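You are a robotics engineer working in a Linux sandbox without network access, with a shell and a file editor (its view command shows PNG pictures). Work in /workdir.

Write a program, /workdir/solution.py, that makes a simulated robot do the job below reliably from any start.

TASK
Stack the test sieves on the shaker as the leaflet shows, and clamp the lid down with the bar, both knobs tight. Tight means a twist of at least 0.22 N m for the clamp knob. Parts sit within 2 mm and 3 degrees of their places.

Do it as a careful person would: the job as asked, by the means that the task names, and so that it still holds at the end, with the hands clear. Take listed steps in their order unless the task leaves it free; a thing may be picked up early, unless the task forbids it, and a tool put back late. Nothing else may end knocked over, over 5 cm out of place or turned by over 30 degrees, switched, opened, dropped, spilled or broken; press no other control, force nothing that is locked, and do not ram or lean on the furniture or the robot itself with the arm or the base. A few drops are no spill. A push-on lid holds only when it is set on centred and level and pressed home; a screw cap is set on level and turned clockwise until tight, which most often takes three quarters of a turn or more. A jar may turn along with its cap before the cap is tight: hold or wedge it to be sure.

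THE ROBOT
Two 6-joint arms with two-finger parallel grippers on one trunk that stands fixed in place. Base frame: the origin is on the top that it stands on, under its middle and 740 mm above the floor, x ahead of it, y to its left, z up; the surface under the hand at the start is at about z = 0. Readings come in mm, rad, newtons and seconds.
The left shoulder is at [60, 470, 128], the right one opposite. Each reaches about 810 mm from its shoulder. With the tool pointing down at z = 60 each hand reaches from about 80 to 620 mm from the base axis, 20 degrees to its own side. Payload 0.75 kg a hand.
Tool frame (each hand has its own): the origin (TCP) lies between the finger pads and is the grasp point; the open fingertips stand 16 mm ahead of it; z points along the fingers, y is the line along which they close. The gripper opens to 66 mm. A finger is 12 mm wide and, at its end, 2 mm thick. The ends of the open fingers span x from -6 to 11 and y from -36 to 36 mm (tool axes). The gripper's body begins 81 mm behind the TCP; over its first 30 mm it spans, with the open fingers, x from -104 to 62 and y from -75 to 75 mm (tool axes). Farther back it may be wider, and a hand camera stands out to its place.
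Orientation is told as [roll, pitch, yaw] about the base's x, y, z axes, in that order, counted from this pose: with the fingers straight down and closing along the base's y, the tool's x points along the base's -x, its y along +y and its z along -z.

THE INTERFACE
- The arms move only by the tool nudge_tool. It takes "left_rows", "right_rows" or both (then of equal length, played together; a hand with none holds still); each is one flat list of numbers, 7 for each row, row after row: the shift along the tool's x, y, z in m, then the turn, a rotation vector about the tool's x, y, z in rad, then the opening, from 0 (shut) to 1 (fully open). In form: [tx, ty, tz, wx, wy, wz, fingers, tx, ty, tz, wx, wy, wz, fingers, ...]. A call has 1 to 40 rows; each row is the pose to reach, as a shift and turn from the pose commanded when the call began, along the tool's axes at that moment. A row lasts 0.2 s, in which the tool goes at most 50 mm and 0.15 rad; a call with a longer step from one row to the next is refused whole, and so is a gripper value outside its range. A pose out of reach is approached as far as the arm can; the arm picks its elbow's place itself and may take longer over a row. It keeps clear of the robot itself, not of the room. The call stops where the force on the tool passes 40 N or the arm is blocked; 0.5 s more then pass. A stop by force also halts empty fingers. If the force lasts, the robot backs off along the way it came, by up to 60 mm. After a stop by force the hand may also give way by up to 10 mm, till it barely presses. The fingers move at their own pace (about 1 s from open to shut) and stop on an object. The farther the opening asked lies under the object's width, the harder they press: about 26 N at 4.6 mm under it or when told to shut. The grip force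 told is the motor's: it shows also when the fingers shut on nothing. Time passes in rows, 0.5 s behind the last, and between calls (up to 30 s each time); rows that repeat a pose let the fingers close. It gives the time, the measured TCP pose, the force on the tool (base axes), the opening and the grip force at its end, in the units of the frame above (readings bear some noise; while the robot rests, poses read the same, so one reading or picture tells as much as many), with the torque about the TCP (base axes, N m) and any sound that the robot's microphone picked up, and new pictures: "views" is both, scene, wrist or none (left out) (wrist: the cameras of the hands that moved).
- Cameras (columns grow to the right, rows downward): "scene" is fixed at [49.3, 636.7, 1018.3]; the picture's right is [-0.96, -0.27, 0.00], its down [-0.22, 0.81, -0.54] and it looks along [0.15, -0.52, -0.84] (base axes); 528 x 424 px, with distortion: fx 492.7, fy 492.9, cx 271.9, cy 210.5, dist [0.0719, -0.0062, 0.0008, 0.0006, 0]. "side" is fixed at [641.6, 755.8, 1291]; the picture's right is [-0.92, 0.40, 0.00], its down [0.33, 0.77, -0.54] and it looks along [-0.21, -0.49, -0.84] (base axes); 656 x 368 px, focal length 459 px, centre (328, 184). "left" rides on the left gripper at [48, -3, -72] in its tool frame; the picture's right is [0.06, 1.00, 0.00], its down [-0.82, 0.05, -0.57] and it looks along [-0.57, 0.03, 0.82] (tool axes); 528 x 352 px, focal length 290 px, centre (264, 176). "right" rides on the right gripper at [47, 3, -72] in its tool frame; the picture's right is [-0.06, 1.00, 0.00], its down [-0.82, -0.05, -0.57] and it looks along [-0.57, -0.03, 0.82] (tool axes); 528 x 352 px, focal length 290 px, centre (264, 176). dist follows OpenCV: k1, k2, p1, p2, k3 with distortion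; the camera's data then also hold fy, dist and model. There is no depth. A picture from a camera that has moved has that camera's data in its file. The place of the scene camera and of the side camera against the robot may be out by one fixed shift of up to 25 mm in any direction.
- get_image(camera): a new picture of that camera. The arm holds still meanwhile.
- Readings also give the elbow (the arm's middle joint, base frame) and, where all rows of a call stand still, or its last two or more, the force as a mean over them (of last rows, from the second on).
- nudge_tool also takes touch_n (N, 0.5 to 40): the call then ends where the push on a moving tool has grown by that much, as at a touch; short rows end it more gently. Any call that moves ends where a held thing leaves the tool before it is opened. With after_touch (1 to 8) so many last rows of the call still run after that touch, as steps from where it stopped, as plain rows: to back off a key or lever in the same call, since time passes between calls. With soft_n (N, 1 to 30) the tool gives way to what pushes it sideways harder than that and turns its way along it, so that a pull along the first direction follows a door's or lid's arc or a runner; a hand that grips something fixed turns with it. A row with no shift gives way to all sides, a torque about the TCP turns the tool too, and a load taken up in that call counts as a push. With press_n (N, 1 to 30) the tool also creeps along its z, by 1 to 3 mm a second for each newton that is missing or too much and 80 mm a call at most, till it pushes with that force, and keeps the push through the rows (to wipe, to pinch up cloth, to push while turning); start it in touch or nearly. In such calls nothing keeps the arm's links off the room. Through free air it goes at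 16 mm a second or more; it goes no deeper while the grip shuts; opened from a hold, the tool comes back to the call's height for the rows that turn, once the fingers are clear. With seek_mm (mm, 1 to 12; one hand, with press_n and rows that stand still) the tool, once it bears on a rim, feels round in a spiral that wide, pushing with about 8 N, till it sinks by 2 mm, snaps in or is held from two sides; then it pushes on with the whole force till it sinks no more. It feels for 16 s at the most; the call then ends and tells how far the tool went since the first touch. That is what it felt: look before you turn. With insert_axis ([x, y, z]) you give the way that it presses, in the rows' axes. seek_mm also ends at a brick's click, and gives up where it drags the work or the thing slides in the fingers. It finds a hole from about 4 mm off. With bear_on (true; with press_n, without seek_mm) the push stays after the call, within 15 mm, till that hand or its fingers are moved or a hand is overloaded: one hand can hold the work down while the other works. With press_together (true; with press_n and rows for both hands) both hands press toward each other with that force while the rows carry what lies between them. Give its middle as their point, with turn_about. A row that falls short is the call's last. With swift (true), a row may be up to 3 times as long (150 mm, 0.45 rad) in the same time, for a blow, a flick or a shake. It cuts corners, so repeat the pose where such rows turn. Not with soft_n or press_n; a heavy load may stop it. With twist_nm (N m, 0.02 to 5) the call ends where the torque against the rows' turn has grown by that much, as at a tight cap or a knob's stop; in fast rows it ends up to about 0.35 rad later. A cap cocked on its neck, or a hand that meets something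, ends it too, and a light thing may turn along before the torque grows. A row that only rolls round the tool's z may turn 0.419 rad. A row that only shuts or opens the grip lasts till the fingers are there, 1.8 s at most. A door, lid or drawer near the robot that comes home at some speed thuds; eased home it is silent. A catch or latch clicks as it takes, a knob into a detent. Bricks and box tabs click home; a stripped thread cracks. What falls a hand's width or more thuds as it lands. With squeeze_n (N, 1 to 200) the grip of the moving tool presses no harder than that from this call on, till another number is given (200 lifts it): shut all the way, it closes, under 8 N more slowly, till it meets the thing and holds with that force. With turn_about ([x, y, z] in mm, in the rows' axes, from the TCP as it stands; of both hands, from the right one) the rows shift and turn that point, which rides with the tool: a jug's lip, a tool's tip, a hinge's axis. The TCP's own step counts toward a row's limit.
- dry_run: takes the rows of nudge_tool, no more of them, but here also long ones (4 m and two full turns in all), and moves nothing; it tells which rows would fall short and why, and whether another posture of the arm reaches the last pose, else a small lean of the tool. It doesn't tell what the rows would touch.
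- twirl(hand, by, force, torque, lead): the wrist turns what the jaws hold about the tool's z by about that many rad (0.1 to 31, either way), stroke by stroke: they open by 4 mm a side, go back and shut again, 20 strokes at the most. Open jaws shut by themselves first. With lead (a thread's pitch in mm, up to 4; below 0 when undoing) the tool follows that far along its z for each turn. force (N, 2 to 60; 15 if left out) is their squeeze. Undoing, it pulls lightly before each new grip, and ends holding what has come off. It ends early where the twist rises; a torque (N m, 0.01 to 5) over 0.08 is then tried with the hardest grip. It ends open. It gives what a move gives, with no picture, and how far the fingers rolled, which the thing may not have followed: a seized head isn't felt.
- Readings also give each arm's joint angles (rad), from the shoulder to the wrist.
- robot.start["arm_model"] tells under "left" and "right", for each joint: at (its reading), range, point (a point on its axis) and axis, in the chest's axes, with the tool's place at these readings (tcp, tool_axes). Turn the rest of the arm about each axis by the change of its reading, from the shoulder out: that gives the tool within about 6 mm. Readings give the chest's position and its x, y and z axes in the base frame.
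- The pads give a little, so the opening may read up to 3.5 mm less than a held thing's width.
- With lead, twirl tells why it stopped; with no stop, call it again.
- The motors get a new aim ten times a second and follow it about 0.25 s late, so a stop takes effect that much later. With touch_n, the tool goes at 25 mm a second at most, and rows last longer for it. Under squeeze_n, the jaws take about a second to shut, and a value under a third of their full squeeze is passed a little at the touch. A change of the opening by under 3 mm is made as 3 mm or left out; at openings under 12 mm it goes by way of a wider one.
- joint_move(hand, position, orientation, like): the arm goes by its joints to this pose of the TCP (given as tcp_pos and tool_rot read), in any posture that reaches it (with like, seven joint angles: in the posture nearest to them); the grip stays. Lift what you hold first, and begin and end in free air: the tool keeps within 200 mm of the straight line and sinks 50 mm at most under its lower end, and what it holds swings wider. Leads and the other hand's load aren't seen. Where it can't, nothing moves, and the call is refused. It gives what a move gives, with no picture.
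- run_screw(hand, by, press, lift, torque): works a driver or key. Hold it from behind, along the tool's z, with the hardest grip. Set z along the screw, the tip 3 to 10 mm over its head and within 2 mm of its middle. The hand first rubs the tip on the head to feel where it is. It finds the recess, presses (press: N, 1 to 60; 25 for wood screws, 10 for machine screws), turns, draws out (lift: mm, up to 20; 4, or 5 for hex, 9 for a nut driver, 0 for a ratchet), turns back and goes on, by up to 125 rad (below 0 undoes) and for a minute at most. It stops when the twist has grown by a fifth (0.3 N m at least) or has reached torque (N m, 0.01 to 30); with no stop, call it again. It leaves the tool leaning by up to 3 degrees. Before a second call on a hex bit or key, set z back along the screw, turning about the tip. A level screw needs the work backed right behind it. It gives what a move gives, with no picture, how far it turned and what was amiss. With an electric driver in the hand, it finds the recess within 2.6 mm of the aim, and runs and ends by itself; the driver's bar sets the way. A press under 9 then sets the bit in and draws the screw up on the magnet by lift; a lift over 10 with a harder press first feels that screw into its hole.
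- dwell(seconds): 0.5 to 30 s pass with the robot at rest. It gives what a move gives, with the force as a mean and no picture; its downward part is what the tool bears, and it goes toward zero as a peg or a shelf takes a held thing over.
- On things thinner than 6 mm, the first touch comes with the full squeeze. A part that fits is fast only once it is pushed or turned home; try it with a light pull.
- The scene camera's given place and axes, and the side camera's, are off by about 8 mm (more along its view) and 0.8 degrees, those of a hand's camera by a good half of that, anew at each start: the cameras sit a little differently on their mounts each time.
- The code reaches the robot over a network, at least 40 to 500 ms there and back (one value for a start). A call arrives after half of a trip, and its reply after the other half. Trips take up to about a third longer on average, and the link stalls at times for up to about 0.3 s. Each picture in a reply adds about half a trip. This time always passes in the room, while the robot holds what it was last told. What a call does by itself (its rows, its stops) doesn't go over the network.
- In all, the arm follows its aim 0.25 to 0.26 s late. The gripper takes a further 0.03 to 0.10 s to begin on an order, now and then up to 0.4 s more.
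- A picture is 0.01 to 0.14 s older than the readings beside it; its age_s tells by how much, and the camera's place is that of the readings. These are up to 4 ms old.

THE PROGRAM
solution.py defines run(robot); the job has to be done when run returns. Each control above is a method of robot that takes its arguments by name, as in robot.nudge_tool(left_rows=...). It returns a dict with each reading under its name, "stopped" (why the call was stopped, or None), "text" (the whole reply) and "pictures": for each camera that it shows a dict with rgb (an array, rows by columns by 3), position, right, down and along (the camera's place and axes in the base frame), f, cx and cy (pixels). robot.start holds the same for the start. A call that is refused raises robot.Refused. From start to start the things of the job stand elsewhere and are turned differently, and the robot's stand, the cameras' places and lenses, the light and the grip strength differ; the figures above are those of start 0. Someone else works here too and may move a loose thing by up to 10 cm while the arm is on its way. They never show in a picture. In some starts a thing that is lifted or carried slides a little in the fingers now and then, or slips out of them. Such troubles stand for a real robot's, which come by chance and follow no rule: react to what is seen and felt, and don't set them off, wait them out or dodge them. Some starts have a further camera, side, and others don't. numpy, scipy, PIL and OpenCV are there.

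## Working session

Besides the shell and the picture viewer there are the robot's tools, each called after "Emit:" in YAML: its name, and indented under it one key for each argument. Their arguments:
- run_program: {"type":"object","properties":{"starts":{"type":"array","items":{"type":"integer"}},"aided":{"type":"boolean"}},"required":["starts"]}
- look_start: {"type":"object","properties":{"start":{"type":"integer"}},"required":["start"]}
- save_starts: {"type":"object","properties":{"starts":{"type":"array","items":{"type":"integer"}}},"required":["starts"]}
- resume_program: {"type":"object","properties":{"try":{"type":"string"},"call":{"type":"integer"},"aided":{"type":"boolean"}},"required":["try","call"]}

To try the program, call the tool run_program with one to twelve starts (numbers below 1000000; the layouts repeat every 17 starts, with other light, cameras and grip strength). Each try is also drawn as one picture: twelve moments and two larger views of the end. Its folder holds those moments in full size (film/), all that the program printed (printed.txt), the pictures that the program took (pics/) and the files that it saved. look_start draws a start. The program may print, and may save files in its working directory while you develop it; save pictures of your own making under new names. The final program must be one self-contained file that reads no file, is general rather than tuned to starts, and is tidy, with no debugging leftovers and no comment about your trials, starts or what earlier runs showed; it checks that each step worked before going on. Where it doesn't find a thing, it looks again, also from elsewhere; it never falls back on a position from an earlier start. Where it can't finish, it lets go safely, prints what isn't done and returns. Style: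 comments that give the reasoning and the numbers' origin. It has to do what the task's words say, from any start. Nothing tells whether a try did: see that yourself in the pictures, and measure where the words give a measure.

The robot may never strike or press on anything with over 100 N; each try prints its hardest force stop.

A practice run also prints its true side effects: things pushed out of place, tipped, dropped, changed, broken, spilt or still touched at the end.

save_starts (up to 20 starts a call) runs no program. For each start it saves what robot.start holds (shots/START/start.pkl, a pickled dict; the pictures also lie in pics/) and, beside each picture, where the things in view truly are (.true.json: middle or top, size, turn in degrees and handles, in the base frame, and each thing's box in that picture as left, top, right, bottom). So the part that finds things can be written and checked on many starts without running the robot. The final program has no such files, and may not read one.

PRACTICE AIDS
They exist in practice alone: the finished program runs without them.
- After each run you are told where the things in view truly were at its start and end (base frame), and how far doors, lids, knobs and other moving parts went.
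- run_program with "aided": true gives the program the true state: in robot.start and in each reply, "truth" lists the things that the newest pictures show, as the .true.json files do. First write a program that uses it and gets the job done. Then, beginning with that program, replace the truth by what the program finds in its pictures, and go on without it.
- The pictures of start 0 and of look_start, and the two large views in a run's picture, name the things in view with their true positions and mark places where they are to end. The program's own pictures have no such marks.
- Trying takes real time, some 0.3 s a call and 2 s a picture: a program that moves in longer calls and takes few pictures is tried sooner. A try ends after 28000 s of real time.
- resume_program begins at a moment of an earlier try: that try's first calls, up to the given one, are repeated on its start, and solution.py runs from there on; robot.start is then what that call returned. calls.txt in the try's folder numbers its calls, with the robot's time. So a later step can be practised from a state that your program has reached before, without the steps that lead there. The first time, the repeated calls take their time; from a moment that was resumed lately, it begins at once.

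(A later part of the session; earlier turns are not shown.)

```bash
cd /workdir; cat src/c_view.py src/d_shaker.py
```

```text
# ---------------------------------------------------------------- pictures

ANY, DARK, COLOUR = range(3)  # what an edge is known by: any step, dark inside, the thing's colour inside
BENCH_GREEN = np.array([135.0, 150.0, 132.0])  # the bench's colour where the shaker's plate looks grey
# Corners of one finger in tool axes, y counted from its pad outward; carved from pictures by the other hand.
FINGER_HULL = np.array([[x, y, z] for z, ends, thick in ((16, (-3.5, 8), (0, 2)), (-25, (-15, 17), (1.5, 17)),
                                                    (-50, (-25, 25), (4, 25))) for x in ends for y in thick])


def sample(image, uv):
    """Bilinear values of an image at pixel places (rows, columns, 2)."""
    uv = uv.astype(np.float32)
    return cv2.remap(image, uv[..., 0], uv[..., 1], cv2.INTER_LINEAR, borderMode=cv2.BORDER_REPLICATE)


def ramp(value, zero, one):
    return np.clip((value - zero) / (one - zero), 0, 1)


class Tones:
    """How much (0 to 1) each pixel of a colour-balanced picture looks like bare bench, black, or bare metal and paper."""

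    def __init__(self, image):
        self.chroma = self.chroma_of(image)
        self.saturation, value = np.abs(self.chroma), image.mean(2) / BENCH_GREEN.mean()
        self.dark = ramp(value, 0.62, 0.42) * ramp(self.saturation, 0.45, 0.3)
        # Grey lies 0.13 from the bench's faint green, which takes a little smoothing to tell from grain.
        off_green = np.abs(self.chroma_of(cv2.GaussianBlur(image, (0, 0), 1.0)) - self.chroma_of(BENCH_GREEN))
        self.bare = ramp(off_green, 0.1, 0.06) * ramp(value, 0.4, 0.55) * ramp(value, 1.45, 1.3)
        self.pale = (1 - self.bare) * ramp(value, 0.6, 0.8) * ramp(self.saturation, 0.35, 0.25)

    @staticmethod
    def chroma_of(rgb):
        """Hue as the angle and saturation as the size of a complex number; the 15 calms black pixels."""
        r, g, b = np.moveaxis(rgb, -1, 0)
        return (r - g + 0.577j * (r + g - 2 * b)) / ((r + g + b) / 3 + 15)

    def hued(self, hue, saturation):
        """How much each pixel looks like paint of this hue (degrees) and saturation, even if blurred or shaded."""
        off = np.abs(np.angle(self.chroma * np.exp(-1j * np.radians(hue)), deg=True))
        # Strong paints keep their hue within 3 degrees; weak ones are pulled about by what they blur into.
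        slack = 9 / saturation ** 1.5
        return (ramp(off, 1.3 * slack, 0.7 * slack) * ramp(self.saturation, 0.38 * saturation, 0.7 * saturation)).astype(np.float32)


class View:
    """A picture from a hand's camera, placed by that arm's present calibration."""

    def __init__(self, arm, picture):
        self.arm, self.q, self.width = arm, arm.q.copy(), arm.width
        self.image = cv2.GaussianBlur(np.asarray(picture["rgb"], np.float32), (0, 0), 0.7)
        self.f = picture["f"]
        self.centre = np.array([picture["cx"], picture["cy"]]) - 0.5  # pixel centres lie on whole numbers
        self.free = self.beside_fingers()

    @property
    def camera(self):
        return self.arm.pose_at(self.q) @ self.arm.camera_in_hand()

    def pixels(self, points, camera=None):
        camera = camera or self.camera
        local = (points - camera.p) @ camera.R
        return np.where(local[..., 2:] > 5, local[..., :2] / np.maximum(local[..., 2:], 5) * self.f + self.centre, -1e4)

    def rays(self, uv):
        return unit(np.concatenate([(uv - self.centre) / self.f, np.ones(uv.shape[:-1] + (1,))], -1) @ self.camera.R.T)

    def on_plane(self, uv, height):
        eye, rays = self.camera.p, self.rays(uv)
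        return eye + rays * ((height - eye[2]) / np.minimum(rays[..., 2], -1e-3))[..., None]

    def beside_fingers(self):
        """1 where the picture shows the room and not the fingers."""
        free = np.ones(self.image.shape[:2], np.uint8)
        free[[0, 1, -2, -1]] = free[:, [0, 1, -2, -1]] = 0
        for side in (-1, 1):
            corners = self.pixels((FINGER_HULL + [0, self.width / 2, 0]) * [1, side, 1], self.arm.camera_in_hand())
            cv2.fillConvexPoly(free, cv2.convexHull(np.int32(corners[corners[:, 0] > -1e4])), 0)
        # Until the camera's seat is calibrated, the outline may be some 4 mm off.
        return cv2.erode(free, np.ones((9, 9) if len(self.arm.sightings) > 3 else (25, 25), np.uint8))

    @cached_property
    def tones(self):
        return Tones(self.image * (BENCH_GREEN / self.arm.bench_colour).astype(np.float32))

    def sees(self, uv):
        at = np.clip(np.rint(uv).astype(int), 0, np.array(self.free.shape[::-1]) - 1)
        return self.free[at[..., 1], at[..., 0]] > 0

    def mean_at(self, tone, points):
        """The mean of a tone over those of the points that the picture shows; 0 if under a third."""
        uv = self.pixels(points)
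        seen = self.sees(uv)
        return float(sample(tone, uv[None])[0, seen].mean()) if seen.mean() > 0.33 else 0.0

    def edges_near(self, uv, normals, cues, reach, likeness):
        """Along each normal, the offset (pixels) and strength of the best edge of the wanted sort."""
        offsets = np.arange(-reach - 2, reach + 2.01, 0.5)
        line = uv[:, None] + offsets[:, None] * normals[:, None]
        across = (normals[:, ::-1] * [-1, 1])[:, None]
        profile = sum(sample(self.image, line + k * across) for k in (-1, 0, 1)) / 3
        step = profile[:, 4:-2] - profile[:, 2:-4]
        strength = np.linalg.norm(step, axis=2)
        strength[cues == DARK] = step[cues == DARK].sum(2) / np.sqrt(3)
        if likeness is not None:
            like = sample(likeness, line)
            strength[cues == COLOUR] *= np.clip(1.5 * (like[:, :-6] - like[:, 6:]), 0, 1)[cues == COLOUR]
        offsets = offsets[3:-3]
        mid = strength[:, 1:-1]
        peaks = mid * (mid >= strength[:, :-2]) * (mid >= strength[:, 2:])
        # The root keeps a strong edge farther off from outbidding a fair one close by.
        best = (np.sqrt(np.maximum(peaks, 0)) * np.exp(-0.5 * (offsets[1:-1] / reach) ** 2)).argmax(1)
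        rows = np.arange(len(uv))
        a, b, c = (strength[rows, best + k] for k in range(3))
        return offsets[best + 1] + np.clip(0.25 * (a - c) / np.minimum(a - 2 * b + c, -1e-6), -0.25, 0.25), peaks[rows, best]


class Edges:
    """Points on a thing's edges in its own frame: place, direction, the way out of the thing, and cue."""

    def __init__(self, *runs):
        runs = [run for run in runs if len(run[0])]
        self.points, self.along, self.out = (
            np.vstack([np.broadcast_to(np.asarray(run[k], float), run[0].shape) for run in runs]) for k in range(3))
        self.cues = np.concatenate([np.full(len(run[0]), run[3]) for run in runs])
        self.first_run = len(runs[0][0])


class Fit:
    """A shape's pose as found in a picture, and how well the picture bears it out."""

    def __init__(self, pose, information, matched, visible, total, score):
        self.pose, self.information, self.matched, self.score = pose, information, matched, score
        self.share, self.in_view = matched / max(visible, 1), visible / total


def fit_shape(view, shape, guess, spread, reaches=(6, 4, 3, 2), likeness=None, start=None):
    """Move a shape from its guessed pose until its edges lie on the picture's.

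    shape(eye) gives the Edges seen from a place in the shape's frame; spread is the guess's
    uncertainty (3 shifts, 3 turns, or a covariance); each pass looks for edges within the next of reaches (pixels).
    """
    camera, pose = view.camera, start or guess
    prior = np.linalg.inv(np.diag(np.square(spread)) if np.ndim(spread) == 1 else spread)
    for reach in reaches:
        edges = shape(pose.inverse()(camera.p[None])[0])
        points = pose(edges.points)
        uv = view.pixels(points, camera)
        normals = unit(view.pixels(points + 0.1 * edges.along @ pose.R.T, camera) - uv)[:, ::-1] * [1, -1]
        outward = view.pixels(points + 0.1 * edges.out @ pose.R.T, camera) - uv
        normals *= np.where((normals * outward).sum(1) < 0, -1, 1)[:, None]
        seen = view.sees(uv)
        if seen.sum() < 8:
            return Fit(guess, np.zeros((6, 6)), 0, 0, 1, 0.0)
        uv, normals, own = uv[seen], normals[seen], edges.points[seen]
        offset, strength = view.edges_near(uv, normals, edges.cues[seen], reach, likeness)
        found = uv + offset[:, None] * normals
        trust = np.clip((strength - 2.5) / 6, 0, 1)  # steps under 2.5 grey levels are the camera's grain
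        for _ in range(4):
            points = pose(own)
            local = (points - camera.p) @ camera.R
            miss = ((local[:, :2] / local[:, 2:] * view.f + view.centre - found) * normals).sum(1)
            slope = np.c_[normals, -(normals * local[:, :2]).sum(1) / local[:, 2]] * view.f / local[:, 2:] @ camera.R.T
            jacobian = np.c_[slope, np.cross(points - pose.p, slope)]
            # Cauchy weights.  Neighbouring points err alike, so each counts as 1 px, not its true 0.3.
            weight = trust / (1 + (miss / (0.25 * reach)) ** 2)
            information = jacobian.T @ (jacobian * weight[:, None])
            pose = pose.moved(-np.linalg.solve(information + prior,
                                               jacobian.T @ (weight * miss) + prior @ pose.minus(guess)))
    score = (trust * np.exp(-0.5 * (miss / 0.6) ** 2)).sum()
    return Fit(pose, information, int(((np.abs(miss) < 1) & (trust > 0.3)).sum()), len(miss), len(seen), score)


def circle(radius, height, count=72, centre=(0, 0)):
    """Points, tangents and outward directions round a level circle."""
    angle = (np.arange(count) + 0.3) * 2 * np.pi / count
    out = np.c_[np.cos(angle), np.sin(angle), np.zeros(count)]
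    return out * radius + [*centre, height], np.cross(UP, out), out


def drum_outline(eye, radius, low, high, cue, count=72, centre=(0, 0)):
    """The outline of an upright drum: its foot where the wall faces the eye, its top elsewhere."""
    points, along, out = circle(radius, high, count, centre)
    points[out @ (eye - [*centre, 0]) > radius, 2] = low
    return points, along, out, cue


def bore_outline(eye, radius, low, high, cue, count=72):
    """The outline of the floor seen down an upright bore."""
    points, along, out = circle(radius, high, count)
    points[out @ eye < radius, 2] = low
    # Keep what is seen through both ends of the bore.
    keep = np.ones(count, bool)
    for height in (low, high):
        through = eye + (points - eye) * ((height - eye[2]) / (points[:, 2] - eye[2]))[:, None]
        keep &= np.hypot(through[:, 0], through[:, 1]) < radius + 0.05
    return points[keep], along[keep], -out[keep], cue


# ---------------------------------------------------------------- the shaker
# Its sizes (mm) are from a fit to hand-camera pictures from all sides.  Its frame, in which
# all the work is planned, lies on the bench under the ring's middle, y along the posts.

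PLATE_Z, PLATE_HALF = 42.0, (55.0, 94.0)
RING_OUTER, RING_INNER, RING_TOP = 44.5, 37.2, 48.3
POST_Y, POST_RADIUS, POST_SHOULDER = 78.0, 6.9, 208.0
STUD_RADIUS, STUD_TOP = 3.8, 228.0
BODY_HALF = (72.0, 112.0)


def shaker_edges(eye, stack_top=0.0, posts=True):
    """The shaker's edges that neither a post nor a stack that high hides from the eye."""
    runs = [drum_outline(eye, RING_OUTER, PLATE_Z, RING_TOP, DARK, 60)]
    if not stack_top:
        runs.append(bore_outline(eye, RING_INNER, PLATE_Z, RING_TOP, DARK, 60))
    span = np.linspace(-0.92, 0.92, 18)[:, None]
    for side in (-1, 1):
        for axis in (0, 1):
            out, along = side * np.eye(3)[axis], np.eye(3)[1 - axis]
            points = out * PLATE_HALF[axis] + span * along * PLATE_HALF[1 - axis] + PLATE_Z * UP
            # Where the plate's flank shows, it is darker than the top and has a second edge at its foot.
            flank = out @ eye > PLATE_HALF[axis]
            runs.append((points, along, -out, DARK) if flank else (points, along, out, ANY))
        foot = np.array([0, side * POST_Y, 0])
        toward = (eye - foot) * [1, 1, 0]
        distance = np.linalg.norm(toward)
        if not posts or distance < 20:
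            continue
        toward /= distance
        across = np.cross(UP, toward)
        for radius, heights in ((POST_RADIUS, np.linspace(PLATE_Z + 20, POST_SHOULDER - 5, 20)),
                                (STUD_RADIUS, np.linspace(POST_SHOULDER + 8, STUD_TOP - 3, 3))):
            for edge in (-1, 1):
                out = toward * radius / distance + edge * across * np.sqrt(1 - (radius / distance) ** 2)
                runs.append((foot + radius * out + heights[:, None] * UP, UP, out, ANY))
    edges = Edges(*runs)
    hidden = np.zeros(len(edges.points), bool)
    for y, radius, top in ((-POST_Y, POST_RADIUS + 1.5, STUD_TOP + 3), (POST_Y, POST_RADIUS + 1.5, STUD_TOP + 3),
                           (0, 42.0, stack_top + 1)):
        hidden |= behind_column(eye, edges.points, (0, y), radius, top)
    return Edges(*((edges.points[keep], edges.along[keep], edges.out[keep], cue)
                   for cue in (ANY, DARK) for keep in [~hidden & (edges.cues == cue)]))


def behind_column(eye, points, centre, radius, top):
    """Which of the points an upright column hides from the eye; points on the column itself are left out."""
    start, ray = points[:, :2] - centre, eye - points
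    a, b = (ray[:, :2] ** 2).sum(1) + 1e-9, (ray[:, :2] * start).sum(1)
    c = (start ** 2).sum(1) - radius ** 2
    entry = (-b - np.sqrt(np.maximum(b * b - a * c, 0))) / a
    return (b * b > a * c) & (entry > 0) & (entry < 1) & (points[:, 2] + entry * ray[:, 2] < top)


def ring_candidates(view, middle, half, count):
    """Pixels where a black ring may lie on a bright plate, within half (mm) of middle; the best first."""
    cell = 2.0
    grid = flat_grid(middle, half, cell, RING_TOP - 2)
    uv = view.pixels(grid)
    seen = view.sees(uv).astype(np.float32)
    brightest = sample(view.image.max(2), uv)
    darkest = sample(view.image.min(2), uv)
    # Before calibration the ring's image may be 4 mm out of round, so take the darkest within that.
    ring = disc_mean(cv2.erode(brightest, np.ones((5, 5), np.uint8)), seen, 39 / cell, 43 / cell)
    plate = np.minimum(disc_mean(darkest, seen, 0, 28 / cell), disc_mean(darkest, seen, 50 / cell, 54 / cell))
    score = np.nan_to_num((plate - ring) / (plate + 20), nan=-1)
    return [uv[at] for at in peaks_of(score, 0.25, 30 / cell)[:count]]


def flat_grid(middle, half, cell, height):
    """Points of a level square grid, indexed [x, y]."""
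    steps = np.arange(-half, half + 1e-6, cell)
    x, y = np.meshgrid(middle[0] + steps, middle[1] + steps, indexing="ij")
    return np.dstack([x, y, np.full(x.shape, height)])


def masked_mean(image, seen, kernel, least=0.7):
    """The mean of an image under a kernel, over what is seen; NaN where too little is."""
    kernel = kernel.astype(np.float32) / kernel.sum()
    cover = cv2.filter2D(seen, -1, kernel, borderType=cv2.BORDER_CONSTANT)
    total = cv2.filter2D(image * seen, -1, kernel, borderType=cv2.BORDER_CONSTANT)
    return np.where(cover > least, total / np.maximum(cover, 1e-3), np.nan)


def disc_mean(image, seen, inner, outer, least=0.7):
    steps = np.arange(-int(outer), int(outer) + 1)
    radius = np.hypot(*np.meshgrid(steps, steps))
    return masked_mean(image, seen, (radius >= inner) & (radius <= outer), least)


def peaks_of(score, least, apart):
    """Indices of a map's highest places that score at least least and lie apart; the best first."""
    score, found = score.copy(), []
    rows, columns = np.indices(score.shape)
    while score.max() >= least:
        at = np.unravel_index(score.argmax(), score.shape)
        found.append(at)
        score[np.hypot(rows - at[0], columns - at[1]) < apart] = -np.inf
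    return found


def find_shaker(view, half, yaws):
    """The shaker's pose in a picture whose camera may be placed some degrees wrong, or None."""
    eye, best = view.camera.p, None
    spread = [40, 40, 15, 0.08, 0.08, 0.15]
    for uv in ring_candidates(view, (0, 0), half, 3):
        ring = view.on_plane(uv, RING_TOP - 2)
        # The ring fixes the place; the plate then gives the yaw, and the posts the lean.
        flat = max((fit_shape(view, lambda e: shaker_edges(e, posts=False), Pose(ring * [1, 1, 0], turn(2, yaw)),
                              spread, (9, 7, 5, 3, 2)) for yaw in yaws), key=lambda fit: fit.score)
        if flat.share < 0.5:
            continue
        pivot = flat.pose(np.array([[0, 0, PLATE_Z]]))[0]
        sideways = unit(np.cross(UP, pivot - eye))
        for lean in np.radians([[0, 0], [2, 0], [-2, 0], [0, 2], [0, -2]]):
            R = from_rotvec(lean[0] * sideways + lean[1] * np.cross(sideways, UP)) @ flat.pose.R
            fit = fit_shape(view, shaker_edges, flat.pose, spread, (5, 4, 3, 2, 2), start=Pose(pivot - PLATE_Z * R[:, 2], R))
            if best is None or fit.score > best.score:
                best = fit
    return best if best and best.share > 0.65 and best.matched > 120 else None


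class Sighting:
    """The shaker's pose relative to a hand's camera in one picture, with its weight."""

    def __init__(self, view, fit, stack_top=0.0):
        self.view, self.stack_top = view, stack_top
        self.take(fit)

    def take(self, fit):
        camera = self.view.camera
        self.in_camera = camera.inverse() @ fit.pose
        # The readings' own noise (0.2 mm, 0.7 mrad at the camera) adds to the fit's.
        lever = np.eye(6)
        lever[:3, 3:] = np.cross(fit.pose.p - camera.p, np.eye(3))
        noise = lever @ np.diag([0.2] * 3 + [0.0007] * 3) ** 2 @ lever.T
        vague = np.diag([1e-4] * 3 + [1.0] * 3)
        covariance = np.linalg.inv(fit.information + vague) + noise
        # Kept in the shaker's own axes, so that it outlasts changes of the calibration.
        axes = np.kron(np.eye(2), fit.pose.R)
        self.whiten = np.linalg.inv(np.linalg.cholesky(axes.T @ covariance @ axes))


def recalibrate(arm, passes=1):
    """Fit the arm's calibration so that all its sightings put the shaker at the origin.

    Between passes each picture is fitted anew from where the others place it, which gets it off wrong edges.
    """
    q = np.array([s.view.q for s in arm.sightings])
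    centre = np.zeros(21)
    centre[BASE] = arm.calibration[BASE] * [1, 1, 0, 0, 0, 1]
    for index in range(passes):
        if index:
            for s in arm.sightings:
                s.take(fit_shape(s.view, lambda eye: shaker_edges(eye, s.stack_top), Pose(),
                                 [5, 5, 5, 0.02, 0.02, 0.02], (3, 2, 1.5)))
        seen = Pose([s.in_camera.p for s in arm.sightings], [s.in_camera.R for s in arm.sightings])
        whiten = np.array([s.whiten for s in arm.sightings])

        def misfit(calibration):
            shaker = arm.pose_at(q, calibration) @ arm.camera_in_hand(calibration) @ seen
            each = np.einsum("nij,nj->ni", whiten, shaker.minus(Pose()))
            # A picture that disagrees with the rest by over 4 sigma counts for less and less.
            size = (each ** 2).sum(1, keepdims=True) / 16 + 1e-9
            return np.r_[(each * np.sqrt(np.log1p(size) / size)).ravel(), (calibration - centre) / CALIBRATION_SPREAD]

        arm.calibration = least_squares(misfit, arm.calibration, x_scale=np.minimum(CALIBRATION_SPREAD, 10), max_nfev=40).x
```

```bash
cd /workdir; cat src/e_room.py src/f_parts.py
```

```text
# ---------------------------------------------------------------- keeping clear

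class Prism:
    """An upright solid whose footprint is a rectangle grown by a radius."""

    def __init__(self, place, top, radius=0.0, half=(0.0, 0.0), yaw=0.0, low=-1e3):
        self.place, self.top, self.radius, self.half, self.yaw, self.low = place, top, radius, half, yaw, low

    def aside(self, x, y):
        x, y = x - self.place[0], y - self.place[1]
        if any(self.half):
            cos, sin = np.cos(self.yaw), np.sin(self.yaw)
            x, y = (np.maximum(np.abs(cos * x + sin * y) - self.half[0], 0),
                    np.maximum(np.abs(cos * y - sin * x) - self.half[1], 0))
        return np.sqrt(x * x + y * y) - self.radius


class Patches:
    """Upright solids whose footprints are the marked cells of the bench's map."""

    def __init__(self, marked, top):
        self.top, self.low = top, -1e3
        self.distance = cv2.distanceTransform((~marked).astype(np.uint8), cv2.DIST_L2, 5) * MAP_CELL - MAP_CELL / 2

    def aside(self, x, y):
        return self.distance[map_index(x), map_index(y)]


MAP_HALF, MAP_CELL = 850.0, 5.0  # the bench's map reaches this far from the shaker each way


def map_index(value):
    return np.rint((np.clip(value, -MAP_HALF, MAP_HALF) + MAP_HALF) / MAP_CELL).astype(int)


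def gaps(points, solids):
    """How far each point (..., 3) is from the nearest solid."""
    x, y, z = np.ascontiguousarray(np.moveaxis(points, -1, 0))
    gap = np.full(z.shape, 1e3)
    for solid in solids:
        aside, above = solid.aside(x, y), np.maximum(z - solid.top, solid.low - z)
        corner = np.sqrt(aside * aside + above * above)
        gap = np.minimum(gap, np.where((aside > 0) & (above > 0), corner, np.maximum(aside, above)))
    return gap


BENCH = Prism((0, 0), 0.0, radius=1e4)

# The hand as balls (x, y, z, radius) in tool axes.  A finger's y counts from its pad outward.
FINGER_BALLS = np.array([[-1.5, 1, 13, 3.5], [6.5, 1, 13, 3.5], [2.5, 2, 3, 9], [-2, 6, -12, 10], [6, 6, -12, 10],
                         [-8, 11, -29, 13], [10, 11, -29, 13], [-17, 14, -52, 16], [17, 14, -52, 16], [0, 14, -68, 18]])
BODY_BALLS = np.array([[x, y, -91, 15] for x in (-11, 9) for y in (-63, -42, 42, 63)]  # the fingers' rail
                      + [[x, y, z, 17] for x, z in ((-91, -110), (-68, -121), (-45, -126)) for y in (-10, 10)]  # a housing
                      + [[50, 0, -82, 15], [28, 0, -90, 13],  # the hand's camera on its stalk
                         [-5, 0, -100, 30], [-5, 0, -130, 30], [0, 0, -165, 42], [0, 0, -200, 38]])


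def hand_balls(opening):
    finger = FINGER_BALLS + [0, opening / 2, 0, 0]
    return np.vstack([finger, finger * [1, -1, 1, 1], BODY_BALLS])


def arm_clearance(arm, q, solids, opening, load=None):
    """The least gap (mm) between the solids and the arm at joint angles (..., 6), with a load's balls in its hand."""
    q = np.nan_to_num(q)
    elbow, wrist, tool = arm.chain.links(q + arm.joint_error(q, arm.calibration))
    balls = hand_balls(opening) if load is None else np.vstack([hand_balls(opening), load])
    forearm = elbow[..., None, :] + np.linspace(0, 0.85, 6)[:, None] * (wrist - elbow)[..., None, :]
    centres = np.concatenate([tool(balls[:, :3]), forearm], -2)
    return (gaps(arm.base()(centres), solids) - np.r_[balls[:, 3], np.full(6, 40.0)]).min(-1)


def find_route(arm, goal, solids, load=None, margin=18.0):
    """Joint-space corners of a free way to the joint angles goal, or None.

    A lazy roadmap: take the cheapest way through a cloud of poses, drop those of its legs that
    come too near something, and repeat.  With a load, height costs extra, to keep any fall short.
    """
    ends = np.array([arm.q, goal])
    end_poses = arm.pose_at(ends)
    end_gaps = arm_clearance(arm, ends, solids, arm.opening, load)

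    def free(q):
        # The margin tapers off toward an end that itself lies closer to something.
        away = np.linalg.norm(arm.pose_at(q).p[:, None] - end_poses.p, axis=-1)
        needed = np.minimum(margin, (end_gaps - 1 + 0.25 * away).min(-1))
        return (arm_clearance(arm, q, solids, arm.opening, load) >= needed) & (arm.chain.slack(q) > min(0, arm.chain.slack(ends).min() - 1e-3))

    def leg_free(a, b):
        count = 3 + int((np.abs(b - a) @ [500, 500, 400, 200, 200, 100]) / 20)
        return free(np.linspace(a, b, count)).all()

    if load is None and leg_free(*ends):
        return [goal]
    random = np.random.default_rng(0)
    share = np.clip(random.uniform(-0.4, 1.4, (400, 1)), 0, 1)
    between = arm.pose_at(ends[0] + share * (ends[1] - ends[0]))
    shift = random.normal(size=(400, 3)) * random.choice([40, 80, 140], (400, 1))
    shift[:, 2] = np.abs(shift[:, 2]) * random.choice([-1, 0, 1, 2], 400)
    cloud = arm.angles_for(between.shifted(shift))
    cloud = cloud[arm.chain.slack(cloud) > 0.05]
    nodes = np.vstack([ends, cloud[free(cloud)][:160]])
    places = arm.pose_at(nodes).p
    cost = np.linalg.norm(places[:, None] - places, axis=-1) + 30 * np.abs(nodes[:, None] - nodes)[..., 3:].max(-1)
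    if load is not None:
        cost *= 1 + (places[:, None, 2] + places[:, 2]) / 120
    cost += 60  # every corner is a halt
    passed = set()
    for _ in range(600):
        before = dijkstra(cost, indices=0, return_predecessors=True)[1]
        way = [1]
        while before[way[0]] >= 0:
            way.insert(0, before[way[0]])
        if way[0] != 0:
            break
        for a, b in zip(way, way[1:]):
            if (a, b) not in passed and not leg_free(nodes[a], nodes[b]):
                cost[a, b] = cost[b, a] = np.inf
                break
            passed.add((a, b))
        else:
            return list(nodes[way[1:]])
    return None


# ---------------------------------------------------------------- the parts
# Sizes (mm) are from fits to close hand-camera pictures.  A part's frame lies under its middle, z up.

class Overhead:
    """A picture's tones as seen from straight above, for things about 16 mm over a level."""

    CELL = 2.0

    def __init__(self, view, level=0.0, middle=None, half=420):
        self.view, self.level = view, level
        eye = view.camera.p
        if middle is None:
            middle = eye + np.clip(view.on_plane(view.centre, level) - eye, -150, 150)
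        self.grid = flat_grid(middle, half, self.CELL, level + 16)
        self.uv = view.pixels(self.grid)
        # Seen flatter than 35 degrees, things smear too much for flat templates.
        self.seen = (view.sees(self.uv) & (unit(eye - self.grid)[..., 2] > 0.57)).astype(np.float32)

    def ring(self, tone, inner, outer, least=0.7, unseen=0.0):
        """The mean of a tone over a ring (mm) round each cell, where at least so much of the ring is seen."""
        return np.nan_to_num(disc_mean(sample(tone, self.uv), self.seen, inner / self.CELL, outer / self.CELL, least), nan=unseen)

    def poses(self, score, least):
        return [Pose(self.grid[at] - 16 * UP) for at in peaks_of(score, least, 30 / self.CELL)[:4]]


class Part:
    """A loose part.  Its pose is None while it isn't known where it lies."""

    radius = height = 0.0
    spread = np.array([15, 15, 1.5, 0.004, 0.004, 1e-4])  # of a pose guessed for it on a level top

    def __init__(self, name):
        self.name, self.pose, self.placed = name, None, False
        self.seen_from = np.inf  # how far off the camera was that gave the pose

    def likeness(self, view):
        return None

    def fit(self, view, guess, spread, within):
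        """Its pose in the picture, looked for within so many mm of the guess."""
        reach = np.clip(within * view.f / np.linalg.norm(guess.p - view.camera.p), 3, 24)
        return fit_shape(view, self.edges, guess, spread, np.geomspace(reach, 2, 3 + int(reach / 4)), self.likeness(view))

    def agreement(self, view, pose):
        """How well (0 to 1) the worst of its faces shows the tone that it would have at this pose."""
        return min(view.mean_at(tone, pose(points)) for points, tone in self.faces(view))

    def bench_round(self, view, pose):
        """The share of bare bench just outside its outline."""
        edges = self.edges(pose.inverse()(view.camera.p[None])[0])
        return view.mean_at(view.tones.bare, pose(edges.points + 9 * edges.out)[:edges.first_run])

    def solids(self):
        axis = self.pose.R[:, 2]
        middle = self.pose.p + axis * self.height / 2
        flat, aslant = abs(axis[2]), np.hypot(*axis[:2])
        return [Prism(middle, middle[2] + flat * self.height / 2 + aslant * self.radius, self.radius + aslant * 3)]


class Dish(Part):
    """The pan or a sieve: a 20 mm wall on a tapered skirt that drops into the one below."""

    radius, inner, height, skirt = 40.1, 37.4, 27.0, 7.0


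class Pan(Dish):
    def edges(self, eye):
        # Its polished outside mirrors the bench, so only the rim and the floor show.
        return Edges((*circle(self.radius, self.height, 96), ANY), (*circle(self.inner, self.height, 48), ANY))

    def faces(self, view):
        return [(circle(radius, self.height, 24)[0], view.tones.pale) for radius in (6, 20, 30, 37)]

    def candidates(self, overhead):
        tones = overhead.view.tones
        score = (overhead.ring(tones.pale, 0, 34) - 2 * overhead.ring(tones.dark, 0, 18)
                 - overhead.ring(1 - tones.bare, 48, 58, 0.4, 1))
        return overhead.poses(score, 0.35)


class Sieve(Dish):
    def __init__(self, name, hue, saturation):
        super().__init__(name + " sieve")
        self.hue, self.saturation = hue, saturation

    def likeness(self, view):
        return view.tones.hued(self.hue, self.saturation)

    def edges(self, eye):
        return Edges(drum_outline(eye, self.radius, self.skirt, self.height, COLOUR, 96),
                     bore_outline(eye, self.inner, self.height - 0.1, self.height, ANY, 48))

    def faces(self, view):
        paint = self.likeness(view)
        # From afar the rim is a pixel wide and blurred: take the best of the pixels about it.
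        return [(circle(38.7, self.height, 36)[0], cv2.dilate(paint, np.ones((3, 3), np.uint8))),
                (circle(12, 17, 12)[0], 1 - paint)]

    def candidates(self, overhead):
        paint = self.likeness(overhead.view)
        score = overhead.ring(paint, 35, 42, 0.55) - overhead.ring(paint, 0, 20, 0.3) - overhead.ring(paint, 56, 62, 0.3)
        return overhead.poses(score, 0.22)


class Lid(Part):
    radius, height, skirt, disc_top, knob_radius = 40.0, 26.0, 7.0, 10.0, 12.0

    def edges(self, eye):
        points, along, out, cue = drum_outline(eye, self.radius, 8.5, 9.5, ANY, 96)
        clear = ~behind_column(eye, points, (0, 0), self.knob_radius + 1, self.height + 1)
        return Edges((points[clear], along[clear], out[clear], cue),
                     drum_outline(eye, self.knob_radius, self.disc_top, self.height, DARK, 36))

    def faces(self, view):
        return [(circle(32, self.disc_top, 24)[0], view.tones.pale), (circle(7, self.height, 12)[0], view.tones.dark)]

    def candidates(self, overhead):
        tones = overhead.view.tones
        score = (np.minimum(overhead.ring(tones.pale, 20, 34), overhead.ring(tones.dark, 0, 10))
                 - overhead.ring(1 - tones.bare, 48, 58, 0.4, 1))
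        return overhead.poses(score, 0.3)


class Knob(Part):
    radius, height, boss, bore = 18.0, 20.0, 6.0, 4.2

    def edges(self, eye):
        return Edges(drum_outline(eye, self.radius, self.boss, self.height, DARK, 60))

    def faces(self, view):
        return [(circle(radius, self.height, 16)[0], view.tones.dark) for radius in (8, 14)]

    def candidates(self, overhead):
        tones = overhead.view.tones
        score = np.minimum(overhead.ring(tones.dark, 0, 16), overhead.ring(tones.bare, 26, 34, 0.5)) \
            - overhead.ring(tones.dark, 24, 30, 0.5)
        return overhead.poses(score, 0.45)


class Bar(Part):
    """It lies along its own y, as it does on the posts."""

    half, height, hole = (15.0, 95.0), 12.0, 5.0
    radius = half[0]
    spread = np.array([15, 15, 7, 0.06, 0.06, 0.1])  # it may lie on its rest, or lean on it

    def edges(self, eye):
        runs = []
        for axis, count in ((0, 48), (1, 14)):
            for side in (-1, 1):
                out, along = side * np.eye(3)[axis], np.eye(3)[1 - axis]
                line = out * self.half[axis] + np.linspace(-0.95, 0.95, count)[:, None] * along * self.half[1 - axis]
                runs.append((line + (0 if out @ eye > self.half[axis] else self.height) * UP, along, out, DARK))
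        return Edges(*runs)

    def faces(self, view):
        return [(np.linspace([x, -88, self.height], [x, 88, self.height], 30), view.tones.dark) for x in (-9, 9)]

    def candidates(self, overhead):
        dark, found = sample(overhead.view.tones.dark, overhead.uv)[::2, ::2].copy(), []
        x, y = np.meshgrid(*[np.arange(-112, 113, 2 * overhead.CELL)] * 2, indexing="ij")
        yaws, scores = np.radians(np.arange(0, 180, 6)), []
        for yaw in yaws:
            across, along = np.abs(np.cos(yaw) * x + np.sin(yaw) * y), np.abs(np.cos(yaw) * y - np.sin(yaw) * x)
            on, beside, beyond = (masked_mean(dark, overhead.seen[::2, ::2].copy(), kernel, least) for kernel, least in (
                ((across < 13) & (along < 93), 0.7), ((np.abs(across - 30) < 6) & (along < 93), 0.4),
                ((across < 13) & (np.abs(along - 106) < 6), 0.25)))
            scores.append(np.nan_to_num(on - beside - 0.3 * beyond))
        for at in peaks_of(np.max(scores, 0), 0.6, 12)[:3]:
            found.append(Pose(overhead.grid[::2, ::2][at] - 10 * UP, turn(2, yaws[np.array(scores)[:, at[0], at[1]].argmax()])))
        return found

    def solids(self):
        ends = self.pose(np.array([[0, side * self.half[1], self.height] for side in (-1, 1)]))
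        return [Prism(self.pose.p, ends[:, 2].max(), half=self.half, yaw=self.pose.yaw(), low=ends[:, 2].min() - self.height)]


# Hue (degrees) and saturation of each sieve's paint in balanced pictures, as Tones counts them.
SIEVE_PAINTS = {"purple": (-64, 0.55), "yellow": (76, 1.0), "blue": (-111, 0.8), "red": (33, 1.1),
                "green": (163, 0.55), "orange": (52, 1.1)}
```

```bash
cd /workdir; cat src/g_cell.py dev/e4.py dev/harness.py dev/lib.py build.py; cat dev/t_det.py
```

```text
# ---------------------------------------------------------------- getting about and finding things

HOME = np.array([0.0, -0.335, 1.585, 0.0, 1.9, 0.0])  # straight ahead of its shoulder, the TCP 326 mm up
SHAKER_SOLIDS = [Prism((0, 0), PLATE_Z, half=BODY_HALF), Prism((0, 0), RING_TOP, RING_OUTER),
                 Prism((0, 0), 8.0, half=(14, 138))]  # the last: the tabs that it is screwed down by
POSTS = [Prism((0, y), STUD_TOP, POST_RADIUS) for y in (-POST_Y, POST_Y)]
UNKNOWN_BENCH = Prism((0, 0), 268.0, radius=1e4)  # before the survey, the tallest thing, the leaflet, may be anywhere


def combinations(*values):
    return [grid.ravel() for grid in np.meshgrid(*values)]


def poses_facing(arm, target, distances, rolls=(0,)):
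    """Hand poses from all round whose camera sees the target just over the fingertips."""
    yaw, pitch, roll, distance = combinations(np.radians(np.arange(-180, 180, 15)), np.radians(np.arange(-40, 36, 15)),
                                              np.radians(rolls), distances)
    camera = arm.camera_in_hand()
    R = hand_axes(yaw, pitch, roll)
    return Pose(target - np.einsum("nij,nj->ni", R, camera.p + distance[:, None] * (camera.R @ unit(np.array([0, -0.2, 1])))), R)


def at_ease(arm, q):
    """Joint angles that leave room for corrections and keep the wrist away from its singular, straight posture."""
    return (arm.chain.slack(q) > 0.06) & (np.abs(np.nan_to_num(q[..., 3])) < 1.3) & (np.nan_to_num(q[..., 4]) > 0.35)


class Cell:
    """The two arms, and what is known about the bench."""

    def __init__(self, robot):
        self.robot = robot
        self.arms = [Arm(robot, "left"), Arm(robot, "right")]
        self.furniture = [UNKNOWN_BENCH]
        self.parts = []
        self.stack_top = 0.0

    def other(self, arm):
        return self.arms[arm is self.arms[0]]

    def solids(self, arm, but=()):
        """Everything that this arm has to keep clear of."""
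        mast, other = arm.base().p, self.other(arm)
        hand = other.pose.p
        solids = [BENCH, Prism(mast, 1e3, 20), Prism(mast, 70, 48), Prism(hand, 1e3, 110, low=hand[2] - 20)]
        for each in self.arms:
            solids += [Prism(each.shoulder, 22, 105), Prism(each.shoulder, 160, 65)]
        return solids + SHAKER_SOLIDS + POSTS + self.furniture + [
            solid for part in self.parts if part.pose and part not in but for solid in part.solids()]

    def travel(self, arm, q, pace=ROW_MM):
        """Take the arm to these joint angles round whatever is in the way."""
        way = find_route(arm, q, self.solids(arm))
        if way is None:
            raise Failure("no free way for the %s arm" % arm.name)
        for corner in way:
            trouble = arm.swing(corner, pace)
            if trouble:
                raise Failure("the %s arm was held up: %s" % (arm.name, trouble))

    def park(self, arm):
        if np.abs(arm.q - HOME)[:5].max() > 0.1:
            self.travel(arm, np.r_[HOME[:5], np.clip(arm.q[5], -1.5, 1.5)])

    # -- the shaker, and with it the arms' calibration

    def first_sight(self, arm):
        """Look across the middle of the bench, from one place after another, until the shaker shows."""
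        side = arm.chain.sign
        arm.calibration[BASE][:2] = (-330, 0)  # for now, the middle of what both arms reach
        for x, y, yaw, pitch in ((230, -170, 1.0, -0.17), (330, -220, 1.57, -0.1), (180, -260, 0.7, -0.1),
                                 (200, -100, 0.6, -0.2), (420, -200, 2.1, -0.1), (200, -60, 1.2, -0.3)):
            self.travel(arm, arm.chain.inverse(Pose([x, y * side, 325], hand_axes(yaw * side, pitch))))
            view = arm.look()
            fit = find_shaker(view, 320, np.radians(np.arange(-90, 90, 10)))
            if fit:
                arm.sightings.append(Sighting(view, fit))
                level = Pose(fit.pose.p * [1, 1, 0], turn(2, fit.pose.yaw()))
                arm.calibration[BASE] = (level.inverse() @ arm.base()).minus(Pose())
                recalibrate(arm)
                return
        raise Failure("the %s hand's camera doesn't find the shaker" % arm.name)

    def calibrate(self, arm, count):
        """Sight the shaker count more times, each from the posture most unlike those before."""
        poses = poses_facing(arm, 90 * UP, (190, 240, 290, 340), (-20, 0, 20))
        tried = [sighting.view.q for sighting in arm.sightings]
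        wanted = len(tried) + count
        for _ in range(2 * count + 2):
            q = arm.angles_for(poses)
            q = q[at_ease(arm, q)]
            q = q[arm_clearance(arm, q, self.solids(arm), arm.opening) > (20 if UNKNOWN_BENCH in self.furniture else 40)]
            if len(arm.sightings) >= wanted or not len(q):
                break
            # The wrist's last joint has the widest range and says least about the rest.
            tried.append(q[np.linalg.norm((q[:, None] - tried) * [2, 2, 1.5, 1, 1.5, 0.5], axis=-1).min(1).argmax()])
            self.travel(arm, tried[-1])
            view = arm.look()
            fit = find_shaker(view, 80, (0, -0.1, 0.1))
            say(arm.name, len(q), tried[-1], fit and tw(fit.pose.minus(Pose())))  #DBG
            if fit:
                arm.sightings.append(Sighting(view, fit))
                recalibrate(arm)
        if len(arm.sightings) < wanted - 1:
            raise Failure("too few sightings of the shaker to calibrate the %s arm" % arm.name)
        recalibrate(arm, 3)
        say(arm.name, 'cal', np.degrees(arm.calibration[ZERO]), arm.calibration[6:9], np.degrees(arm.calibration[9:12]), arm.calibration[12:15], np.degrees(arm.calibration[15:]))  #DBG
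        note('cal', name=arm.name, c=arm.calibration.copy())  #DBG

    # -- the survey

    def survey_poses(self, arm, spots):
        """High postures for looking down on the bench, and which of the spots (n, 3) each shows well."""
        waist, out, roll, pitch = combinations(np.arange(-0.5, 1.3, 0.2), (190, 290, 390, 470), np.radians(np.arange(-135, 181, 45)),
                                               np.radians([0, 17, 34]))
        way = arm.chain.sign * waist
        place = arm.chain.shoulder * [1, 1, 0] + np.c_[out * np.cos(way), out * np.sin(way), np.full(len(out), 330)]
        q = arm.chain.inverse(Pose(place, hand_axes(way + roll, pitch)))
        q = q[at_ease(arm, q)]
        q = q[arm_clearance(arm, q, self.solids(arm), FULL_OPENING) > 20]
        view = arm.sightings[-1].view
        # A spot counts only with a sieve's breadth of free picture round it, and seen from above.
        roomy = cv2.erode(view.free, cv2.getStructuringElement(cv2.MORPH_ELLIPSE, (55, 55)))
        shows = []
        for camera in arm.pose_at(q) @ arm.camera_in_hand():
            uv = np.clip(np.rint(view.pixels(spots, camera)).astype(int), 0, np.array(roomy.shape[::-1]) - 1)
            shows.append((roomy[uv[:, 1], uv[:, 0]] > 0) & (unit(camera.p - spots)[:, 2] > 0.75)
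                         & ~behind_column(camera.p, spots, (0, 0), 90, max(self.stack_top, 60))
                         & ~behind_column(camera.p, spots, arm.shoulder[:2], 100, 400))
        return q, np.array(shows)
def run(robot):
    c = Cell(robot)
    for a in c.arms: a.swing(HOME)
    for a in c.arms:
        c.first_sight(a); c.calibrate(a, 5)
        spots = flat_grid((0, 0), 800, 25, 0).reshape(-1, 3)
        b = a.base().inverse()(spots); d = np.hypot(b[:, 0] - 60, np.abs(b[:, 1]) - 470)
        spots = spots[(d > 150) & (d < 660) & (b[:, 0] > 20) & (b[:, 0] < 620) & (b[:, 1] * a.chain.sign < 60) & (np.abs(b[:, 1]) < 660)]
        q, shows = c.survey_poses(a, spots); w = np.ones(len(spots))
        for k in range(6):
            best = (shows @ w - 2 * np.abs(q - a.q).max(1)).argmax()
            c.travel(a, q[best]); v = a.look(); w[shows[best]] *= 0.1
            say(a.name, len(q), q[best], (w < 1).mean()); note('survey', name=a.name, q=a.q.copy())
        c.park(a)

# ---- development harness
import pickle, time, traceback
np.set_printoptions(precision=2, suppress=True, linewidth=220)
NOTES = []
SPY = None
def say(*a):
    a = [round(float(x), 2) if isinstance(x, (float, np.floating)) else x for x in a]
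    print('[%d]' % (len(SPY.log) - 1 if SPY else 0), *a, file=open('say.txt', 'a'))
def note(tag, **k):
    NOTES.append((tag, len(SPY.log) - 1 if SPY else 0, k))
def tw(t): return np.r_[t[:3], np.degrees(t[3:])]
class Spy:
    def __init__(s, robot):
        global SPY
        s.robot = robot; s.start = robot.start; s.Refused = robot.Refused; s.log = [('start', {}, robot.start)]; SPY = s
    def __getattr__(s, name):
        def call(**k):
            o = getattr(s.robot, name)(**k)
            s.log.append((name, k, o))
            odd = [(a, b) for a, b in o.items() if 'reach' in a or 'sound' in a]
            if o.get('stopped') or odd: say('   !!', name, o.get('stopped'), odd)
            return o
        return call
    def save(s):
        L = []
        for n, k, o in s.log:
            o = dict(o)
            if o.get('pictures'):
                o['pictures'] = {c: dict(p, rgb=cv2.imencode('.png', np.asarray(p['rgb']))[1]) for c, p in o['pictures'].items()}
            L.append((n, k, o))
        pickle.dump((L, NOTES), open('log.pkl', 'wb'))
_run = run
def run(robot):
    spy = Spy(robot); t = time.process_time()
    try:
        _run(spy)
    except Exception:
        say(traceback.format_exc()); print(traceback.format_exc()[-600:])
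    finally:
        say('cpu', time.process_time() - t, 'time', spy.log[-1][2].get('time_s')); spy.save()
import sys,glob,pickle,time,json,os; sys.path.insert(0,'/workdir')
from mont import mont
for _f in sorted(glob.glob('/workdir/src/*.py')): exec(compile(open(_f).read(),_f,'exec'))
np.set_printoptions(precision=2,suppress=True,linewidth=220)
def say(*a): pass
def note(*a,**k): pass
def tw(t): return np.r_[t[:3], np.degrees(t[3:])]
def load(run):
    f=sorted(glob.glob(f'/workdir/runs/{run}*/log.pkl'))[0] if not os.path.exists(f'/workdir/runs/{run}/log.pkl') else f'/workdir/runs/{run}/log.pkl'
    L,N=pickle.load(open(f,'rb'))
    for n,k,o in L:
        for c,p in (o.get('pictures') or {}).items(): p['rgb']=cv2.imdecode(p['rgb'],cv2.IMREAD_UNCHANGED)
    return L,N
class Rb:
    def __init__(s,start): s.start=start
NAMES=['pan','purple','yellow','blue','red','green','orange','lid','bar','knob','knob']
def dataset(run):
    """cell with final calibrations, all views, truth in shaker frame (approx)"""
    L,N=load(run); c=Cell(Rb(L[0][2])); views=[]; truth={}
    for a in c.arms:
        a.calibration=[k['c'] for t,i,k in N if t=='cal' and k['name']==a.name][-1]; a.sightings=[0]*5
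    for i,(n,k,o) in enumerate(L):
        if 'left_tcp_pos' in o:
            for a in c.arms: a.read(o)
        for a in c.arms:
            if i and a.name in o.get('pictures',{}):
                v=View(a,o['pictures'][a.name]); v.rgb=o['pictures'][a.name]['rgb']; v.i=i; v.survey=any(t=='survey' and j==i for t,j,_ in N); views.append(v)
        T=o.get('truth') or []
        if len(T)>=len(truth.get('all',[])): truth['all']=T
        for t in T:
            if t['name'] in('leaflet','bar rest'): truth[t['name']]=t
    mid=-(c.arms[0].base().inverse().p+c.arms[1].base().inverse().p)/2
    truth['shift']=mid*[1,1,0]
    return c,views,truth
RUNS=sorted([os.path.basename(p) for p in glob.glob('/workdir/runs/01[12]_*')],key=lambda s:int(s.split('start')[1]))
#!/usr/bin/env python3
"""build.py [final | dev | experiment.py]"""
import sys,glob,re
mode=sys.argv[1] if len(sys.argv)>1 else 'dev'
text=''.join(open(f).read() for f in sorted(glob.glob('/workdir/src/*.py')))
if mode=='final':
    text=''.join(l for l in text.splitlines(True) if not l.rstrip().endswith('#DBG'))
else:
    if mode!='dev': text+='\n\n'+open(mode).read()
    text+=open('/workdir/dev/harness.py').read()
compile(text,'solution.py','exec')
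open('/workdir/solution.py','w').write(text); print(mode,len(text.splitlines()),'lines')
exec(open('dev/lib.py').read())
parts=[Pan('pan')]+[Sieve(n,*p) for n,p in SIEVE_PAINTS.items()]+[Lid('lid'),Bar('bar'),Knob('knob')]
R=[]
for run in RUNS:
    c,V,T=dataset(run); t0=time.time()
    for a in c.arms: a.bench_colour=np.median([np.median(v.image[v.free>0],0) for v in V if v.arm is a and v.survey],0)
    tr=[np.r_[t['centre'][:2]]+T['shift'][:2] for t in T['all'][:11]]
    for v in V:
        o=Overhead(v)
        for j,p in enumerate(parts):
            for g in p.candidates(o):
                f=p.fit(v,g,p.spread,9)
                d=[np.linalg.norm(f.pose.p[:2]-t) for t in tr]; k=int(np.argmin(d)); good=NAMES[k]==NAMES[j] and d[k]<30
                R.append(dict(run=run,i=v.i,survey=v.survey,name=NAMES[j],k=k,good=good,share=f.share,matched=f.matched,score=f.score,ag=p.agreement(v,f.pose),br=p.bench_round(v,f.pose),iv=f.in_view,sig=np.sqrt(np.linalg.eigvalsh(np.linalg.inv(f.information+np.diag(1/p.spread**2))[:2,:2]).max()),p=f.pose.p,err=f.pose.p[:2]-tr[k],near=NAMES[k] if d[k]<60 else '',base=f.pose.p-T['shift'],lean=f.pose.lean()))
pickle.dump(R,open('tmp/det.pkl','wb'))
```

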